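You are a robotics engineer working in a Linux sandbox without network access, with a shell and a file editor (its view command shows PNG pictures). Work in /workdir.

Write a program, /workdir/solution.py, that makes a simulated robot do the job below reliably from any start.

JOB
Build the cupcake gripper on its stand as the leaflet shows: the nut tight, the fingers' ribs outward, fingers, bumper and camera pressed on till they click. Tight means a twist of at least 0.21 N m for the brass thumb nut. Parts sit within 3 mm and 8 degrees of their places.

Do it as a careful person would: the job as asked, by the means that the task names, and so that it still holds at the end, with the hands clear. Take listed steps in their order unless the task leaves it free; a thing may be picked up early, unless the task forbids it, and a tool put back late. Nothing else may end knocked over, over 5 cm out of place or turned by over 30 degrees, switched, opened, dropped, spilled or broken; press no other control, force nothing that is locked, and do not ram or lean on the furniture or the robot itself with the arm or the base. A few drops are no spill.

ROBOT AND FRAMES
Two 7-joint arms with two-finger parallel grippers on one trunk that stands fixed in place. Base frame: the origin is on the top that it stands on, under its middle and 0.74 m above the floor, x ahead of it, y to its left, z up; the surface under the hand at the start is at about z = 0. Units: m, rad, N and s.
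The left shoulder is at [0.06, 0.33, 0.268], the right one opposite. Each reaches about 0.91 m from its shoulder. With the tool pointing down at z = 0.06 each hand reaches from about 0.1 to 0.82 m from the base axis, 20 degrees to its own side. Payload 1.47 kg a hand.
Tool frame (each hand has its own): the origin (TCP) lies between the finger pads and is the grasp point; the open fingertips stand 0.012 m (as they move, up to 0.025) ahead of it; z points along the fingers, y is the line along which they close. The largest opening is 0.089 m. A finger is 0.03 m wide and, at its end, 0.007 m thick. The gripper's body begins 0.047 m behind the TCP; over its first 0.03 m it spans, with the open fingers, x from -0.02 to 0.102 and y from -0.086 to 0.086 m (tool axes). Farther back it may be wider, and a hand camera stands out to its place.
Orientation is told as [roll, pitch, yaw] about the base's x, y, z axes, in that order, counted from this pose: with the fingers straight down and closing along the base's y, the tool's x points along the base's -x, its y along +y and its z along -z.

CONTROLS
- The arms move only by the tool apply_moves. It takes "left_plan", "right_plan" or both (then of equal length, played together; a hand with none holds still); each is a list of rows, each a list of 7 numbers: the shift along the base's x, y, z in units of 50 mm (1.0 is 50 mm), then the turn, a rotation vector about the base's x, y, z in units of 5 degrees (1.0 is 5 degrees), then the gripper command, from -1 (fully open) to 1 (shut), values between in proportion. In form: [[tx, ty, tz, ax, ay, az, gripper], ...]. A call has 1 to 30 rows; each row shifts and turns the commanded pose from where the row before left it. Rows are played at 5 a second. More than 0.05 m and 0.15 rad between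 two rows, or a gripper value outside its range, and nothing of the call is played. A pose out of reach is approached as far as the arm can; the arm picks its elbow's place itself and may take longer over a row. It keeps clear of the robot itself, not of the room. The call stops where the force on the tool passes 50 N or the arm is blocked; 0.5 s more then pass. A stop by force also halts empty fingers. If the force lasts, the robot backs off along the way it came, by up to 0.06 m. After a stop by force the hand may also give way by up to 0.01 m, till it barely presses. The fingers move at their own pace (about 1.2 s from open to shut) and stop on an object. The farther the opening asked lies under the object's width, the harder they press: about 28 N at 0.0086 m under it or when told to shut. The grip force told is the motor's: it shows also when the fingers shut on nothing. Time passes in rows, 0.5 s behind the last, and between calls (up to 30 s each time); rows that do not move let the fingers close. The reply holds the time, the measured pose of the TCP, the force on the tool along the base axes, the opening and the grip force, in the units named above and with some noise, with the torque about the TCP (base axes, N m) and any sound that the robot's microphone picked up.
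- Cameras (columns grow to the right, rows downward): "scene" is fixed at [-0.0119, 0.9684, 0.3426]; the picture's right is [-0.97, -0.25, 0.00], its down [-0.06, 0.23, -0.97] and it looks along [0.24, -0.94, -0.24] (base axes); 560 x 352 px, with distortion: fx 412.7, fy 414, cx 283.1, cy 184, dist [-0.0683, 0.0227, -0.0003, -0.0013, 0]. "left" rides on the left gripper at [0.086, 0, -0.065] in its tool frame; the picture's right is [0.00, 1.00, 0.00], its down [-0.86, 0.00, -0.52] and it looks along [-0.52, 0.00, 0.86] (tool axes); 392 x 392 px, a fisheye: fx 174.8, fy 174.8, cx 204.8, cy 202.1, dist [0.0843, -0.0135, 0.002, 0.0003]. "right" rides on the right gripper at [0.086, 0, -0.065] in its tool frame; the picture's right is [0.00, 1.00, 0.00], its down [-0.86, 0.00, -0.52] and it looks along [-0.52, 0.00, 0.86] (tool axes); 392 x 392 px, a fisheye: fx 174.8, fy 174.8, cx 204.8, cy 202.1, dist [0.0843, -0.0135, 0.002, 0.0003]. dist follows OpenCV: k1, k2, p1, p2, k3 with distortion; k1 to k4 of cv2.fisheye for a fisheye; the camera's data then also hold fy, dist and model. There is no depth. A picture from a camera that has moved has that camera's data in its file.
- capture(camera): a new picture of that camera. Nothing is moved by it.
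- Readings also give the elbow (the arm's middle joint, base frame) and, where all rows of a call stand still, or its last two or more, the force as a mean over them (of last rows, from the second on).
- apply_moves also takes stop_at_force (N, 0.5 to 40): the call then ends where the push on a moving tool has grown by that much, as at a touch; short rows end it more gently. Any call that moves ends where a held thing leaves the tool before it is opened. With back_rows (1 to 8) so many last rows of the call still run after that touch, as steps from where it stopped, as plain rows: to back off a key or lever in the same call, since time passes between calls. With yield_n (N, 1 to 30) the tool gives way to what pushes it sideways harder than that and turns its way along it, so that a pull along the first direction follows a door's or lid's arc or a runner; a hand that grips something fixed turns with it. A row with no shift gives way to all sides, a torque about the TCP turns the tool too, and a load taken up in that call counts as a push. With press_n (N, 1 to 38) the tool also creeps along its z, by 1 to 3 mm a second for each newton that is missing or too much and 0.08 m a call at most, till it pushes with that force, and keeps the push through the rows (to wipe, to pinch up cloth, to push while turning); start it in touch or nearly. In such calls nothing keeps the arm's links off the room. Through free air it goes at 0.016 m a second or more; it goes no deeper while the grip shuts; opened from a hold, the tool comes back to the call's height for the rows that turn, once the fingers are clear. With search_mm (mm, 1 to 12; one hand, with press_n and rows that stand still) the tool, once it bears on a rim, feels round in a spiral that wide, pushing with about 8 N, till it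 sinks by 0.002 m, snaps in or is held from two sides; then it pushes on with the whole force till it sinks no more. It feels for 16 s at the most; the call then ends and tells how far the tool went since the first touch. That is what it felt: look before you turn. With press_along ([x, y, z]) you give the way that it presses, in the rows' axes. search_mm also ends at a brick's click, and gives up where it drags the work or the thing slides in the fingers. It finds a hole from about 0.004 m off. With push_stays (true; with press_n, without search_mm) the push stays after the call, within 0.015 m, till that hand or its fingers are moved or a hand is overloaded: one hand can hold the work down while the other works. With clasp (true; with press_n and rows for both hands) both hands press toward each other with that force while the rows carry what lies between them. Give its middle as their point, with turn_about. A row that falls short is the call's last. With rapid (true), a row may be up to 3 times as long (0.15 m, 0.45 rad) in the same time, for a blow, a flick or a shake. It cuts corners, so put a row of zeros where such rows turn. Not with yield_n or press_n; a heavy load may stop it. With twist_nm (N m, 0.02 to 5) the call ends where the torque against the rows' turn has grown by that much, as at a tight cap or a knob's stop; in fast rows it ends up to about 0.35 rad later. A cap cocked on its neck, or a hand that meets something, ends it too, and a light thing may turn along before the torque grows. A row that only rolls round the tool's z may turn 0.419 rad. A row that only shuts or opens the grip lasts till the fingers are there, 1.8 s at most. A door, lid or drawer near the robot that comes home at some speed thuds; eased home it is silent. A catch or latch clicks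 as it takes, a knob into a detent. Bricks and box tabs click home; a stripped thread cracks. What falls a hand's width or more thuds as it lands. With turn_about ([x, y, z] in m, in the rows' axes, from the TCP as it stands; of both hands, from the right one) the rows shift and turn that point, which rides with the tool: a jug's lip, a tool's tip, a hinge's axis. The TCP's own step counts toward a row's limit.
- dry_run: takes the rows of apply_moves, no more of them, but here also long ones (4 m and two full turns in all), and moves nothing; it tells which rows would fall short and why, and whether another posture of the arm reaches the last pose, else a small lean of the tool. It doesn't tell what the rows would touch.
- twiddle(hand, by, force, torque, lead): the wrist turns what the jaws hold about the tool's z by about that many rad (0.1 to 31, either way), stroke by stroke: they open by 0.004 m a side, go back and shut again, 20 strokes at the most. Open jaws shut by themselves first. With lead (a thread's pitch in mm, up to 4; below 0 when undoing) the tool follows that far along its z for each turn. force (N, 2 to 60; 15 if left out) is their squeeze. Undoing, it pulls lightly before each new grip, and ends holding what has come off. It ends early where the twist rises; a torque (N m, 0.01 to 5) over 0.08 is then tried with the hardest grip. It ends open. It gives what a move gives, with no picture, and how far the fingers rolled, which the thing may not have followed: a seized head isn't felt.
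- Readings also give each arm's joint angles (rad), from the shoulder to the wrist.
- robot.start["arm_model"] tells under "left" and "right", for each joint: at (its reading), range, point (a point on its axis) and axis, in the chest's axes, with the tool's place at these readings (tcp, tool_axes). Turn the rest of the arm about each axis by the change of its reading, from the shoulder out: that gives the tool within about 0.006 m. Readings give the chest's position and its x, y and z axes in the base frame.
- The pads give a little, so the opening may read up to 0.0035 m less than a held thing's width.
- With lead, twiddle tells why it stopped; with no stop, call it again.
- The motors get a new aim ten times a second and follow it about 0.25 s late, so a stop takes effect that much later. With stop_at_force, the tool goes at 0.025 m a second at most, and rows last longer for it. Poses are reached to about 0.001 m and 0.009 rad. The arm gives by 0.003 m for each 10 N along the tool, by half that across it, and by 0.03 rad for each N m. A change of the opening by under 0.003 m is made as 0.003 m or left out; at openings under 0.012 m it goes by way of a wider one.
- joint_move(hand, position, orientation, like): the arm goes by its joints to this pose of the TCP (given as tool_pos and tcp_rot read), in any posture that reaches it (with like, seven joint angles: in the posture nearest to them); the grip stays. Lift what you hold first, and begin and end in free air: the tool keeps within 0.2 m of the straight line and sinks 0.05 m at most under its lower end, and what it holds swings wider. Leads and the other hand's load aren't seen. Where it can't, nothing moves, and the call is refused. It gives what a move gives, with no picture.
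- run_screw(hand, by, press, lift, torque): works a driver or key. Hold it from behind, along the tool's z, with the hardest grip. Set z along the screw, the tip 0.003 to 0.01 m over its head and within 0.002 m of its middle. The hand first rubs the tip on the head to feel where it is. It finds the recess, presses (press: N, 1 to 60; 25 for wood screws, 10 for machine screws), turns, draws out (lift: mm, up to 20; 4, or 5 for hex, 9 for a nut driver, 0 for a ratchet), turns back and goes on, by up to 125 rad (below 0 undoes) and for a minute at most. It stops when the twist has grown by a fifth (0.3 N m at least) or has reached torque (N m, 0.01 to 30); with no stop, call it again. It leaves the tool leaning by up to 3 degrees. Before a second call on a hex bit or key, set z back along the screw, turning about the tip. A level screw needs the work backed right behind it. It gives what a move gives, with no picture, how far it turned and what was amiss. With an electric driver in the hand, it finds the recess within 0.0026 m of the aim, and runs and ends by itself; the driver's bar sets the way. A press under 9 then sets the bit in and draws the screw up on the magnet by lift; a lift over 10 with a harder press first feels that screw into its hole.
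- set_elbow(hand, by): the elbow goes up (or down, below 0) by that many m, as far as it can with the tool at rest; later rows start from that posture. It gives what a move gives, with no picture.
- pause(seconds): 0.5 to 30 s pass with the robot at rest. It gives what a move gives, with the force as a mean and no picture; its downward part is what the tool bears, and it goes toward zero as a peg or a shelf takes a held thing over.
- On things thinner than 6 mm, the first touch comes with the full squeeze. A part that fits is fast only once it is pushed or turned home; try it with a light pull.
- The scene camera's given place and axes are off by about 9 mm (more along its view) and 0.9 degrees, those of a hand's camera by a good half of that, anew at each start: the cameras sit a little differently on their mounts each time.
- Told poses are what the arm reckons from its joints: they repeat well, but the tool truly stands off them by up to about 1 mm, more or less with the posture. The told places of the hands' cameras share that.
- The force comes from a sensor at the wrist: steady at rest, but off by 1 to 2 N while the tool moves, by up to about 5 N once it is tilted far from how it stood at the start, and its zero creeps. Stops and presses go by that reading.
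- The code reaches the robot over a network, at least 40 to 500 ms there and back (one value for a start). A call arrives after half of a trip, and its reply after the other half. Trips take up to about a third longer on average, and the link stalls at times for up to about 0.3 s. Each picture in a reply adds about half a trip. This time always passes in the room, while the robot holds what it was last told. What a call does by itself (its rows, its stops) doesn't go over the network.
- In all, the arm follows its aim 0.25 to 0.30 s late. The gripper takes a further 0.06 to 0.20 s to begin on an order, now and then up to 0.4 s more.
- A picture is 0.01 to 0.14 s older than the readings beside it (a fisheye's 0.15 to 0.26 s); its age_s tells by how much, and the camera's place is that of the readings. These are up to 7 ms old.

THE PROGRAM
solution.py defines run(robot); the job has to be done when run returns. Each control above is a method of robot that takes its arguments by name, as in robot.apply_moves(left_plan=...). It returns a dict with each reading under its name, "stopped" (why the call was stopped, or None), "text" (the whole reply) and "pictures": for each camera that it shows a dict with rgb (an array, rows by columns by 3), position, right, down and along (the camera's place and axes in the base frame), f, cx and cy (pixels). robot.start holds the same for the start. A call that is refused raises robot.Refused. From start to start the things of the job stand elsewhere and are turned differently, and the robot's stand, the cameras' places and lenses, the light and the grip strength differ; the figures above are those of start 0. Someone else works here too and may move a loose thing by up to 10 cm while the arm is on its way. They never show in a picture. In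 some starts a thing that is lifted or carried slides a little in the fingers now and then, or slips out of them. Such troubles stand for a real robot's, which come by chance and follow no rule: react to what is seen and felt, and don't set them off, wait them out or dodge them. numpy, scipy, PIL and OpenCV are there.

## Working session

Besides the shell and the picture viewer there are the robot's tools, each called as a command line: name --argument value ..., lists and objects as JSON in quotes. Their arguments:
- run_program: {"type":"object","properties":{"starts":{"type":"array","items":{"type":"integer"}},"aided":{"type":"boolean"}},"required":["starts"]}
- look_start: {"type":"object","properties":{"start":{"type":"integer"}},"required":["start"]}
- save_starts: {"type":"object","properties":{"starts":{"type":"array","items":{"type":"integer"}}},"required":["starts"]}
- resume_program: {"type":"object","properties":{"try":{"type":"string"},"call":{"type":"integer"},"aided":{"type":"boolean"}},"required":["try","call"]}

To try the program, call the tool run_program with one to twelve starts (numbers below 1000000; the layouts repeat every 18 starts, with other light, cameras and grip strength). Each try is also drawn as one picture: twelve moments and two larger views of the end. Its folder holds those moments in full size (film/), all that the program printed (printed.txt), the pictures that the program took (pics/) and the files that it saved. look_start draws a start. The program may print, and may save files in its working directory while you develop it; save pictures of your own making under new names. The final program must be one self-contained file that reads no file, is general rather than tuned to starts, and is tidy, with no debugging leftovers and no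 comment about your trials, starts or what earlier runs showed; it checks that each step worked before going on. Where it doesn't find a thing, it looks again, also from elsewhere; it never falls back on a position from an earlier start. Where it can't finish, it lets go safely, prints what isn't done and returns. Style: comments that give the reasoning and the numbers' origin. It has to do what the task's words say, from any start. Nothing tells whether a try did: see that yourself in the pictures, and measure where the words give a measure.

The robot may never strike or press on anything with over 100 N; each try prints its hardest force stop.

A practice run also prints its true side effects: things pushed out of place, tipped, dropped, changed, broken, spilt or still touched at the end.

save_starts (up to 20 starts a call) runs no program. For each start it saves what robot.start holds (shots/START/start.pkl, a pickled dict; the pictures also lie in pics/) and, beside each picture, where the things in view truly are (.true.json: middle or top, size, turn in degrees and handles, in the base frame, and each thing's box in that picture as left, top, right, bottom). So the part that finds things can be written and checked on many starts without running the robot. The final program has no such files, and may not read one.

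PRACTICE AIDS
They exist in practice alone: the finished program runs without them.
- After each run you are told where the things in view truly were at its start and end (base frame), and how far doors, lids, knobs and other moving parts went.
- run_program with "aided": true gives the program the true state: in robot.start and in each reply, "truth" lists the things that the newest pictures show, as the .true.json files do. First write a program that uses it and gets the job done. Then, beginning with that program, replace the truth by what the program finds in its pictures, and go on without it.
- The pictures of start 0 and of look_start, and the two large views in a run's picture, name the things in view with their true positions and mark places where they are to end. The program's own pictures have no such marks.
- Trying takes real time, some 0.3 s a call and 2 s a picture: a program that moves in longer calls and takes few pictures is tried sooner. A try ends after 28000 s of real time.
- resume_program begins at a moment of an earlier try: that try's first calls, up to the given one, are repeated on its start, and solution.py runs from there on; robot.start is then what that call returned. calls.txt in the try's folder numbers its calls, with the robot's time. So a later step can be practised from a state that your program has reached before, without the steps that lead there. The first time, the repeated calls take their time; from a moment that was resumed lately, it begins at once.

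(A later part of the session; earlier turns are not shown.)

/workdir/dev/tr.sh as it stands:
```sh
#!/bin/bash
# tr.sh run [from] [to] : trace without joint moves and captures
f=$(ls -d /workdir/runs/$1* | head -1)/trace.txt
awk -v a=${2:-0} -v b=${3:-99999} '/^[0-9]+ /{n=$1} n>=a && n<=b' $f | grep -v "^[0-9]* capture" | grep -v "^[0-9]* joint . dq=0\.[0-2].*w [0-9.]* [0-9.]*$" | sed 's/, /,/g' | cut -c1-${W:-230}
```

```bash
cd /workdir && wc -l src/*.py && ls runs 2>/dev/null | tail -5; ls | head -50
```

```text
     1 src/00_head.py
   152 src/10_geometry.py
    78 src/20_shapes.py
   107 src/25_kinds.py
   152 src/30_view.py
   104 src/35_fit.py
   167 src/40_finders.py
   163 src/45_scene.py
   286 src/50_arm.py
   275 src/60_plan.py
   105 src/70_body.py
   520 src/80_job.py
  2110 total
024_start44
024_start45
024_start46
024_start47
024_start48
bak
dev
pics
runs
shots
solution.py
src
start0
tmp
```

```bash
cd /workdir && cat dev/t.sh; dev/t.sh 024_start48 100 200 | cut -c1-260 | head -150
```

```text
#!/bin/bash
W=330 /workdir/dev/tr.sh $1 $2 $3 | sed 's/ r \[[^]]*\]//; s/Tz [-0-9.]*//; s/the right tool went since the first touch/went/; s/the left tool went since the first touch/went/; s/press_=\[0,0,-1\] //; s/apply //; s/stop_a=/s/; s/ d=\[0.0,0.0,0.0\]//; s/ g=[-0-9.]*//; s/ (right hand)//; s/ (left hand)//; s/hardest press of.*far: [0-9]*//' | grep -v "^[0-9]* joint" | cut -c1-${W:-170}
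100 l s5 n=5 d=[0.2,-0.1,-48.1] p [374.0,326.0,53.0] F [0.2,-0.1,-0.1]  w 36.0 0.0
101 l s5 n=6 d=[-0.2,0.0,-12.1] p [373.7,326.3,40.8] F [0.6,-0.1,0.3]  w 36.0 0.1
102 l n=3 p [373.7,326.3,40.8] F [0.3,-0.2,0.4]  w 24.1 28.4
103 l n=6 d=[0.1,-0.3,60.1] p [374.0,325.4,101.3] F [0.5,-0.2,-0.1]  w 24.1 28.0
106 l s5 n=4 d=[-0.1,0.2,-31.8] p [330.2,60.6,130.4] F [0.5,-0.1,0.0]  w 24.1 28.1
107 l s5 n=2 d=[0.0,-0.4,-0.6] p [330.3,59.8,129.1] F [0.3,-0.4,0.0]  w 24.1 27.8
108 l s5 n=2 d=[-0.1,0.4,0.7] p [330.2,59.7,130.0] F [0.3,-0.6,0.1]  w 24.1 28.2
    HELD mount@[331.9,61.4,108.2] y-133 r0 d0.00 tilt0  truth[-0.9,-0.4,-0.2] yaw-134.0 tilt0
110 l s4 n=10 d=[0.0,0.5,-22.2] p [330.3,61.1,109.0] F [-0.2,-0.6,0.7]  w 24.1 28.1 stopped in row 10: FORCE
111 l n=3 p [330.3,61.1,108.9] F [0.0,-0.6,0.0]  w 40.1 0.2
112 l n=5 d=[0.0,0.0,60.0] p [330.8,61.1,168.8] F [0.6,-0.4,-0.2]  w 40.1 0.1
INSPECT True mount@[331.6,62.2,87.0] y-134 r0 d0.17 [0.96 0.97]  truth[-0.6,-0.2,0.0] yaw-134.0 tilt0 hub hub@[361.0,92.5,73.5] y136 r0 d0.16  truth[-0.0,-0.5,0.5] yaw136
STATE 113 mount
117 l n=3 p [449.7,449.8,151.4] F [0.4,-0.4,0.3]  w 59.8 0.1
CHOSE mount@[489.3,488.9,19.0] y-155 r0 d0.20 left pinch0 lean0 open44 cost0.1/0.6 final=True goal[328.7,123.8,68.0] cpu17
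120 l n=3 p [487.6,487.2,100.9] F [0.3,-0.4,-0.1]  w 43.9 0.1
    ~ mount@[489.4,488.6,19.0] y-154 r0 d0.17 by 0.4  truth[0.6,-0.6,0.0] yaw-155.0 tilt0
122 l s5 n=5 d=[-0.7,0.3,-48.0] p [485.5,487.4,53.4] F [0.5,-0.5,0.2]  w 43.9 0.0
123 l s5 n=2 d=[1.4,0.1,-0.5] p [487.9,487.9,52.1] F [0.2,-0.6,-0.1]  w 43.9 0.0
124 l s5 n=2 d=[-1.0,-0.4,0.8] p [486.8,487.8,53.5] F [0.3,-0.6,-0.3]  w 43.9 0.0
125 l s5 n=6 d=[0.1,-0.3,-12.6] p [486.3,487.6,40.7] F [0.5,-0.3,0.1]  w 43.9 0.1
126 l s5 n=2 d=[0.6,-0.1,0.2] p [486.7,487.5,40.9] F [0.3,-0.5,-0.4]  w 43.9 0.1
127 l n=3 p [486.7,487.4,41.0] F [0.4,-0.5,-0.2]  w 24.1 28.1
128 l n=5 d=[0.2,0.1,59.9] p [487.9,487.4,100.8] F [-0.1,-0.6,-0.2]  w 0.0 11.6 stopped in row 5: the held thing left the tool
PRINT Trying again: the mount is no longer held as it was.
129 l s5 n=5 d=[0.0,0.0,60.0] p [488.1,487.2,160.8] F [0.2,-0.4,-0.2]  w 0.0 22.5
130 l n=3 p [488.1,487.2,160.5] F [0.5,-0.5,-0.3]  w 59.8 0.0
    + new mount@[490.6,489.5,19.0] y-154 r0 d0.29  truth[0.4,-1.5,-0.0] yaw-154.0 tilt0
    - lost nut@[80.0,535.3,8.0] y0 r0 d0.48
    + new camera@[775.9,-57.8,12.0] y-135 r1 d0.38  truth[-575.9,-172.2,-0.0] yaw80.0 tilt90
    + new mount@[60.3,645.3,19.0] y15 r0 d0.39  truth[430.7,-157.3,-0.0] yaw-154.0 tilt0
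    + new camera@[-87.4,304.6,12.0] y68 r1 d0.49  truth[287.4,-534.6,-0.0] yaw80.0 tilt90
STATE 196 mount
    - lost mount@[60.3,645.3,19.0] y15 r0 d0.39
CHOSE mount@[491.6,488.2,19.0] y-154 r0 d0.20 left pinch0 lean0 open44 cost0.1/0.6 final=True goal[328.7,123.8,68.0] cpu39
```

```bash
cd /workdir && dev/t.sh 024_start48 196 700 | grep -v "^[0-9]* [lr] " | cut -c1-200 | head -120
```

```text
    + new mount@[60.3,645.3,19.0] y15 r0 d0.39  truth[430.7,-157.3,-0.0] yaw-154.0 tilt0
    + new camera@[-87.4,304.6,12.0] y68 r1 d0.49  truth[287.4,-534.6,-0.0] yaw80.0 tilt90
STATE 196 mount
    - lost mount@[60.3,645.3,19.0] y15 r0 d0.39
CHOSE mount@[491.6,488.2,19.0] y-154 r0 d0.20 left pinch0 lean0 open44 cost0.1/0.6 final=True goal[328.7,123.8,68.0] cpu39
    ~ mount@[491.3,488.5,19.0] y-153 r0 d0.17 by 0.7  truth[-0.3,-0.5,0.0] yaw-154.0 tilt0
    HELD mount@[330.7,121.9,108.1] y136 r0 d0.00 tilt0  truth[0.3,-0.9,-0.1] yaw136.0 tilt0
    + new nut@[70.3,439.9,8.0] y0 r0 d0.51  truth[161.7,-193.9,-0.0] yaw-56.0 tilt0
INSPECT True mount@[330.7,121.9,87.0] y136 r0 d0.17 [0.92 0.97]  truth[0.3,-0.9,0.0] yaw136.0 tilt0 hub hub@[361.0,92.5,73.5] y136 r0 d0.16  truth[-1.0,-0.5,0.5] yaw136.0
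STATE 220 mount
    + new nut@[286.7,-548.4,8.0] y0 r0 d0.56  truth[-54.7,794.4,-0.0] yaw-56.0 tilt0
    - lost camera@[-87.4,304.6,12.0] y68 r1 d0.49
    + new mount@[103.6,141.7,19.0] y20 r0 d0.52  truth[227.4,-20.7,68.0] yaw136.0 tilt0
    - lost mount@[103.6,141.7,19.0] y20 r0 d0.52
    - lost camera@[775.9,-57.8,12.0] y-135 r1 d0.38
    - lost nut@[70.3,439.9,8.0] y0 r0 d0.51
    + new camera@[168.2,587.3,12.0] y53 r1 d0.54  truth[31.8,-817.3,-0.0] yaw80.0 tilt90
    + new camera@[-216.3,195.2,12.0] y-54 r1 d0.45  truth[416.3,-425.2,-0.0] yaw80.0 tilt90
    - lost camera@[168.2,587.3,12.0] y53 r1 d0.54
    ~ camera@[-264.5,175.8,12.0] y-10 r1 d0.44 by 86.4  truth[464.5,-405.8,-0.0] yaw80.0 tilt90
    - lost camera@[-264.5,175.8,12.0] y-10 r1 d0.44
    + new camera@[167.2,589.9,12.0] y-46 r1 d0.53  truth[32.8,-819.9,-0.0] yaw80.0 tilt90
    + new camera@[909.5,80.9,12.0] y-138 r1 d0.35  truth[-709.5,-310.9,-0.0] yaw80.0 tilt90
    - lost camera@[167.2,589.9,12.0] y-46 r1 d0.53
    + new mount@[119.0,523.6,19.0] y34 r0 d0.27  truth[212.0,-402.6,68.0] yaw136.0 tilt0
CHOSE mount@[128.9,542.0,19.0] y42 r0 d0.20 left pinch0 lean0 open44 cost3.1/0.5 final=True goal[392.3,124.9,68.0] cpu184
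    - lost mount@[128.9,542.0,19.0] y42 r0 d0.27
PRINT Trying again: the mount is not where it was.
STATE 356 mount
    + new nut@[410.7,-435.9,8.0] y0 r0 d0.47  truth[-178.7,681.9,-0.0] yaw-56.0 tilt0
    + new nut@[364.1,-480.1,8.0] y0 r0 d0.41  truth[-132.1,726.1,-0.0] yaw-56.0 tilt0
    + new nut@[968.8,142.0,8.0] y0 r0 d0.57  truth[-736.8,104.0,0.0] yaw-56.0 tilt0
    + new nut@[874.7,45.9,8.0] y0 r0 d0.59  truth[-642.7,200.1,-0.0] yaw-56.0 tilt0
    + new nut@[942.4,103.5,8.0] y0 r0 d0.45  truth[-710.4,142.5,-0.0] yaw-56.0 tilt0
    + new nut@[398.1,-442.8,8.0] y0 r0 d0.43  truth[-166.1,688.8,-0.0] yaw-56.0 tilt0
    + new camera@[-228.3,177.4,12.0] y-122 r1 d0.45  truth[428.3,-407.4,-0.0] yaw80.0 tilt90
    + new camera@[136.5,560.8,12.0] y46 r1 d0.53  truth[63.5,-790.8,-0.0] yaw80.0 tilt90
    - lost camera@[-228.3,177.4,12.0] y-122 r1 d0.45
    + new nut@[989.3,157.5,8.0] y0 r0 d0.48  truth[-757.3,88.5,-0.0] yaw-56.0 tilt0
    + new camera@[840.5,8.9,12.0] y62 r1 d0.52  truth[-640.5,-238.9,-0.0] yaw80.0 tilt90
    + new nut@[802.6,-23.1,8.0] y0 r0 d0.41  truth[-570.6,269.1,-0.0] yaw-56.0 tilt0
    - lost camera@[136.5,560.8,12.0] y46 r1 d0.53
    + new nut@[373.5,753.7,8.0] y0 r0 d0.59  truth[-141.5,-507.7,-0.0] yaw-56.0 tilt0
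    + new nut@[466.7,-372.6,8.0] y0 r0 d0.30  truth[-234.7,618.6,-0.0] yaw-56.0 tilt0
    + new nut@[393.3,-444.5,8.0] y0 r0 d0.29  truth[-161.3,690.5,-0.0] yaw-56.0 tilt0
    + new mount@[116.6,618.3,19.0] y-111 r0 d0.24  truth[214.4,-497.3,68.0] yaw136.0 tilt0
CHOSE mount@[116.6,618.3,19.0] y-111 r0 d0.24 left pinch0 lean0 open44 cost1.3/0.6 final=True goal[392.3,124.9,68.0] cpu254
    - lost mount@[116.6,618.3,19.0] y-111 r0 d0.27
PRINT Trying again: the mount is not where it was.
STATE 535 mount
    ~ camera@[693.2,243.1,12.0] y-81 r1 d0.40 by 50.4  truth[-493.2,-473.1,0.0] yaw80.0 tilt90
    ~ camera@[843.1,10.0,12.0] y62 r1 d0.44 by 9.2  truth[-643.1,-240.0,-0.0] yaw80.0 tilt90
    + new nut@[988.1,151.8,8.0] y0 r0 d0.40  truth[-756.1,94.2,-0.0] yaw-56.0 tilt0
    - lost nut@[442.1,-393.7,8.0] y0 r0 d0.31
    - lost nut@[876.9,39.8,8.0] y0 r0 d0.43
    - lost nut@[466.7,-372.6,8.0] y0 r0 d0.30
    + new nut@[309.4,-528.9,8.0] y0 r0 d0.34  truth[-77.4,774.9,-0.0] yaw-56.0 tilt0
    + new nut@[876.8,46.2,8.0] y0 r0 d0.59  truth[-644.8,199.8,-0.0] yaw-56.0 tilt0
    - lost nut@[373.5,753.7,8.0] y0 r0 d0.59
    + new camera@[132.2,561.7,12.0] y56 r1 d0.53  truth[67.8,-791.7,-0.0] yaw80.0 tilt90
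    + new camera@[-217.3,195.2,12.0] y-56 r1 d0.45  truth[417.3,-425.2,-0.0] yaw80.0 tilt90
    - lost camera@[-217.3,195.2,12.0] y-56 r1 d0.45
    - lost camera@[132.2,561.7,12.0] y56 r1 d0.53
```

```bash
cd /workdir && cat src/45_scene.py src/35_fit.py
```

```text
# --------------------------------------------------------------------------
# What is known of the table
# --------------------------------------------------------------------------

CELL = 0.02
CELLS = np.stack(np.meshgrid(np.arange(-0.24, 1.0, CELL), np.arange(-0.8, 0.81, CELL), [0.0], indexing='ij'), -1)[:, :, 0]
SIGHT_RANGE = 0.6       # from farther off the nut is under 8 pixels wide
WORKPLACE = 0.62        # radius about the stand; beyond it are other tables, with other jobs' parts
CLOSE = 0.27            # from nearer than this a part's place is good to 1 or 2 mm


class Scene:
    """The fixed things and the parts, kept up to date with every picture."""

    def __init__(self):
        self.stand = self.leaflet = self.board = None
        self.parts = []
        self.seen = np.zeros(CELLS.shape[:2], bool)     # searched for parts
        self.bare = np.zeros(CELLS.shape[:2], bool)     # seen to be table top

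    def things(self, *without):
        fixed = [self.stand, self.board] + ([self.leaflet, Thing(BENCH, self.leaflet.pose)] if self.leaflet else [])
        return ROBOT_BODY + [t for t in fixed + self.parts if t and t not in without]

    def of_kind(self, kind, fitted=None):
        return [p for p in self.parts if p.kind is kind and fitted in (None, p.fitted)]

    def all_fitted(self, kind):
        return len(self.of_kind(kind, fitted=True)) == kind.count

    def missing(self):
        return [kind for kind in KINDS.values() if len(self.of_kind(kind)) < kind.count]

    def in_range(self, points):
        return np.linalg.norm((points - self.stand.middle)[..., :2], axis=-1) < WORKPLACE

    def update(self, view):
        if self.board is None:
            self.board = find_board([view], self.things())
        for part in [p for p in self.parts if not p.fitted]:
            if self.all_fitted(part.kind) or not self.follow(part, view):
                self.parts.remove(part)
        self.discover(view)

    def forget_doubtful(self, part):
        """A shadow, or a finger's black foot, is now and then taken for a part. Those next to a
        part that overlap it or are one too many are forgotten; a near look finds real ones again."""
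        for other in [p for p in self.parts if p is not part and not p.fitted]:
            gap = other.distance(carried(part.pose, part.kind.skin)).min()
            if gap < -2 * MM or (gap < 0.08 and len(self.of_kind(other.kind)) > other.kind.count):
                self.parts.remove(other)

    def sight(self, view, kind, spot, without=None, level=0.0):
        return Sight(view, spot, kind.shape.radius + 0.03, kind.paints, self.things(without), level)

    def follow(self, part, view):
        """Corrects a part's pose by a view; False if that shows it isn't there."""
        kind, distance = part.kind, np.linalg.norm(part.middle - view.eye)
        if distance > SIGHT_RANGE or (part.middle - view.eye) @ view.pose[:3, 2] < 0.3 * distance:
            return True
        sight = self.sight(view, kind, part.middle, part)
        match, visible = sight.agreement(kind.shape, part.pose)
        distance /= min(1, visible + 0.3)       # a view of half of it is worth less
        if visible < 0.4 or distance > max(part.seen_from, 0.2):
            return visible * (0.45 - match) < 0.15      # the more of it shows, the better it has to match
        pose = refine([sight], kind.shape, part.pose, freedoms_of(kind, part.pose))[0]
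        fits = sight.agreement(kind.shape, pose)[0] > 0.88
        if match < 0.6 or (fits and part.apart(pose) > 4 * MM):     # it has been moved
            part.sights = []
        # One picture can mislead: from afar, end-on, in shade or with a glint. So which way round
        # the part lies is decided anew, together with the best near picture so far.
        sights = [sight] + part.sights
        if not fits or distance < 0.8 * part.seen_from:
            pose = self.recognise(sights, kind, part.middle, [kind.rest_of(part.pose)] if part.handled else kind.usual)
        if pose is None:
            return visible * (0.6 - match) < 0.15
        part.pose, part.seen_from = kind.twin(pose, part.pose), distance
        if distance < CLOSE:
            part.sights = [max(sights, key=lambda s: s.agreement(kind.shape, pose)[0])]
        return True

    def follow_hub(self, view):
        """The hub has about 2 degrees of play on the stand, and all that is on it turns along."""
        riders, axis = [p for p in self.parts if p.fitted and p.kind.name != 'camera'], self.stand.pose
        whole = Shape(*[Piece(carried(inverse(axis) @ p.pose, piece.corners) / MM, piece.paint)
                        for p in riders for piece in p.shape.pieces])
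        sight = Sight(view, riders[0].middle, 0.095, ['orange'], self.things(*riders), riders[0].pose[2, 3])
        pose = refine([sight], whole, axis)[0]
        play = yaw_of(inverse(axis) @ pose)
        if sight.agreement(whole, pose)[0] > 0.55 and abs(play) < 6 * DEG:
            for rider in riders:
                rider.pose = axis @ flat(0, 0, play) @ inverse(axis) @ rider.pose

    def shows_fitted(self, part, view):
        """False if a view shows that a fitted part isn't in its place."""
        self.follow_hub(view)
        sight = self.sight(view, part.kind, part.middle, part, level=part.pose[2, 3] + 0.012)
        match, visible = sight.agreement(part.shape, part.pose)
        return match > 0.5 or visible < 0.2

    def recognise(self, sights, kind, spot, rests):
        """The pose of a part near a spot, or None; the first picture is the newest.
        Rests other than those given must fit clearly better."""
        pose, cost = identify(sights, kind, spot, rests)
        others = [r for r in range(len(kind.rests)) if r not in rests]
        near = np.linalg.norm(spot - sights[0].patch.view.eye) < CLOSE
        if others and 0.45 < sights[0].agreement(kind.shape, pose)[0] < (0.88 if near else 0.7):
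            other, other_cost = identify(sights, kind, spot, others)
            pose = other if other_cost < 0.7 * cost else pose
        match, visible = sights[0].agreement(kind.shape, pose)
        return pose if match > 0.7 and visible > 0.45 else None

    def discover(self, view):
        """Looks for new parts: about as much paint as one or a few would show, with table around it."""
        patch, free = map_of(view, 12 * MM, view.eye[2] / 200, self.things())
        points = patch.points(*np.indices(free.shape)[::-1])
        free &= (np.linalg.norm(points - view.eye, axis=-1) < SIGHT_RANGE) & self.in_range(points)
        table, blue = (patch.evidence(paint) > 0.5 for paint in ('table', 'blue'))
        self.note_cells(patch, free, table)
        for kind in KINDS.values():
            if self.all_fitted(kind):
                continue
            labels, _ = ndimage.label(ndimage.binary_opening(free & (patch.evidence(kind.paints[0]) > 0.5)))
            for index in np.nonzero(np.bincount(labels.ravel())[1:] * patch.step ** 2 > 0.15 * kind.shape.radius ** 2)[0]:
                blob = labels == index + 1
                away = cv2.distanceTransform((~blob).astype(np.uint8), cv2.DIST_L2, 3) * patch.step
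                around = free & (away > 6 * MM) & (away < 25 * MM)
                if blob.sum() * patch.step ** 2 > 10 * kind.shape.radius ** 2 or table[around].sum() < 0.5 * around.sum() + 5:
                    continue
                if kind.name == 'camera' and (free & blue)[away < 6 * MM].sum() > 0.1 * blob.sum():     # a finger's foot
                    continue
                spot = patch.points(*np.argwhere(blob & free).mean(0)[::-1]) if (blob & free).any() else None
                pose = None if spot is None else self.recognise([self.sight(view, kind, spot)], kind, spot, kind.usual)
                if pose is not None and gaps(carried(pose[None], kind.skin), 0, self.things(), table=False)[0] > -8 * MM:
                    self.parts.append(Part(kind, pose, max(np.linalg.norm(spot - view.eye), 0.2)))
                    free &= ~patch.cover(self.parts[-1:], 4 * MM)

    def note_cells(self, patch, free, table):
        cols, rows = np.round(patch.spots(CELLS.reshape(-1, 3) + 12 * MM * EZ)).astype(int).T
        inside = (np.minimum(cols, rows) >= 0) & (np.maximum(cols, rows) < patch.size)
        whole = cv2.distanceTransform(free.astype(np.uint8), cv2.DIST_L2, 3) * patch.step > CELL / 2
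        for cells, mask in ((self.seen, whole), (self.bare, free & table)):
            cells.ravel()[inside] |= mask[rows[inside], cols[inside]]

    def clearance(self, *without):
        """How far each cell is from the nearest thing, up to 0.13 m."""
        points = CELLS.reshape(-1, 1, 3) + 8 * MM * EZ
        return gaps(points, 0, self.things(*without), 0.13, table=False).reshape(CELLS.shape[:2])

    def free_spots(self, part):
        """Other places to set a part down: on the table, with room around them, near the stand."""
        room = self.clearance(part)
        on_table = ndimage.binary_erosion(ndimage.binary_fill_holes(self.bare | (room < 0.04)), iterations=3)
        scores = room - 0.25 * np.linalg.norm(CELLS - self.stand.pose[:3, 3], axis=-1)
        good = on_table & (room > part.kind.shape.radius + 0.015) & (CELLS[..., 0] > 0.15) \
            & (np.linalg.norm(CELLS, axis=-1) < 0.65) & (np.linalg.norm(CELLS - part.middle, axis=-1) > 0.05)
        spots = []
        for cell in CELLS[good][np.argsort(-scores[good])]:
            if len(spots) < 6 and all(np.linalg.norm(cell - spot) > 0.09 for spot in spots):
                spots.append(cell)
        return spots


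# --------------------------------------------------------------------------
# Finding a shape's pose: draw it, and move it till it covers its paint in the pictures
# --------------------------------------------------------------------------

class Sight:
    """One picture's evidence for some paints around a place. Pixels don't count where another
    thing could hide the shape (it reaches above `level`) or be taken for it."""

    def __init__(self, view, centre, half, paints, others, level=0.0, size=None):
        pixel = np.linalg.norm(centre - view.eye) / view.data['f']
        self.patch = Patch(view, centre, half, size or int(np.clip(2.4 * half / pixel, 48, 128)))
        self.paints, self.softness = paints, 0.9 * pixel / self.patch.step
        self.evidence = np.dstack([self.patch.evidence(p) for p in paints])
        free = self.patch.shown & ~self.patch.cover(view.own, 2 * MM + 2 * pixel)

        def disturbs(paint):
            alike = 'grey' if paint in GREYS else paint
            return lambda piece, top: top > level + 3 * MM or shows_as(piece.paint, alike)
        self.weight = np.dstack([free & ~self.patch.cover(others, 0.5 * MM + 1.5 * pixel, disturbs(p))
                                 for p in paints]).astype(np.float32)
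        if 'white' in paints and level == 0:
            # A white face in shade looks just like a shadow on the table, so dark pixels hardly count.
            light = self.patch.rgb.mean(-1, keepdims=True)
            self.weight *= 1 - 0.85 * ramp(light / (np.median(light) + 1e-3), 0.9, 0.7) * (1 - self.evidence)

    def drawn(self, shape, pose):
        return blurred(self.patch.draw(shape, pose, self.paints), self.softness)

    def misfit(self, shape, pose):
        return self.weight * (self.drawn(shape, pose) - self.evidence)

    def agreement(self, shape, pose):
        """How well the shape covers its paint (1 at best), and which share of it can be seen."""
        drawn = self.drawn(shape, pose)
        near = self.weight * (blurred(drawn.max(-1), 3 * MM / self.patch.step) > 0.05)[..., None]
        both = (near * drawn * self.evidence).sum()
        return (2 * both / ((near * (drawn ** 2 + self.evidence ** 2)).sum() + 1e-6),
                (self.weight * drawn).sum() / (drawn.sum() + 1e-6))

    def best_shift(self, shape, pose):
        """The pose moved over the table to where it covers most paint, and what it gains."""
        reach = self.patch.size // 4
        gain = np.pad(self.weight * (2 * self.evidence - 1), ((reach, reach), (reach, reach), (0, 0)))
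        scores = cv2.matchTemplate(gain, self.patch.draw(shape, pose, self.paints), cv2.TM_CCORR)
        row, col = np.unravel_index(scores.argmax(), scores.shape)
        middle, eye = carried(pose, shape.middle), self.patch.view.eye
        ray = self.patch.points(*(self.patch.spots(middle)[0] + (col - reach, row - reach))) - eye
        return shifted(pose, eye + ray * (middle[0, 2] - eye[2]) / ray[2] - middle[0]), scores.max()


ON_TABLE = np.eye(6)[[0, 1, 5]]     # freedoms as (shift, turn): along x and y, about z


def refine(sights, shape, pose, freedoms=ON_TABLE):
    """Gauss-Newton steps on the misfit, first widely blurred. Gives the pose and its cost."""
    step = 0.7 * max(s.patch.step for s in sights)
    scaled = freedoms * step * np.repeat([1, 1.5 / shape.radius], 3)

    def moved(start, amounts):
        twist, middle = amounts @ scaled, carried(start, shape.middle)[0]
        return frame(turn(twist[3:]), middle + twist[:3]) @ shifted(start, -middle)

    def misfit(at, blur):
        return np.concatenate([blurred(s.misfit(shape, at), blur).ravel() for s in sights])

    for blur in (2.5, 0.7):
        error = misfit(pose, blur)
        for _ in range(8):
            slopes = np.array([misfit(moved(pose, a), blur) - misfit(moved(pose, -a), blur)
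                               for a in np.eye(len(scaled))]) / 2
            normal = slopes @ slopes.T
            amounts = -np.linalg.solve(normal + (0.003 * normal.max() + 1e-6) * np.eye(len(scaled)), slopes @ error)
            trial = moved(pose, amounts.clip(-5, 5))
            trial_error = misfit(trial, blur)
            if trial_error @ trial_error >= error @ error:
                break
            pose, error = trial, trial_error
            if abs(amounts).max() < 0.08:
                break
    return pose, float(error @ error)


def freedoms_of(kind, pose):
    return ON_TABLE[:2] if kind.period == 0 and abs(pose[2, 2]) > 0.9 else ON_TABLE


def identify(sights, kind, spot, rests, level=0.0):
    """The best pose of a part near a spot, over the given rests and all turns, and its cost."""
    trials = []
    for rest in rests:
        on_end = abs(kind.rests[rest][2, 2]) > 0.9
        period = kind.period if on_end and kind.period < 6 else 360 * DEG
        for yaw in np.arange(0, max(period, 0.01), 15 * DEG):
            pose, gain = sights[0].best_shift(kind.shape, kind.lying(rest, spot, yaw, level))
            trials.append((-gain, rest, yaw, pose))
    chosen = []
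    for _, rest, yaw, pose in sorted(trials, key=lambda t: t[0]):
        rivals = [y for r, y, _ in chosen if r == rest]
        if len(rivals) < (3 if len(rests) < 3 else 2) and all(abs(wrap(yaw - y)) > 50 * DEG for y in rivals):
            chosen.append((rest, yaw, pose))
    return min((refine(sights, kind.shape, pose, freedoms_of(kind, pose)) for _, _, pose in chosen),
               key=lambda result: result[1])
```

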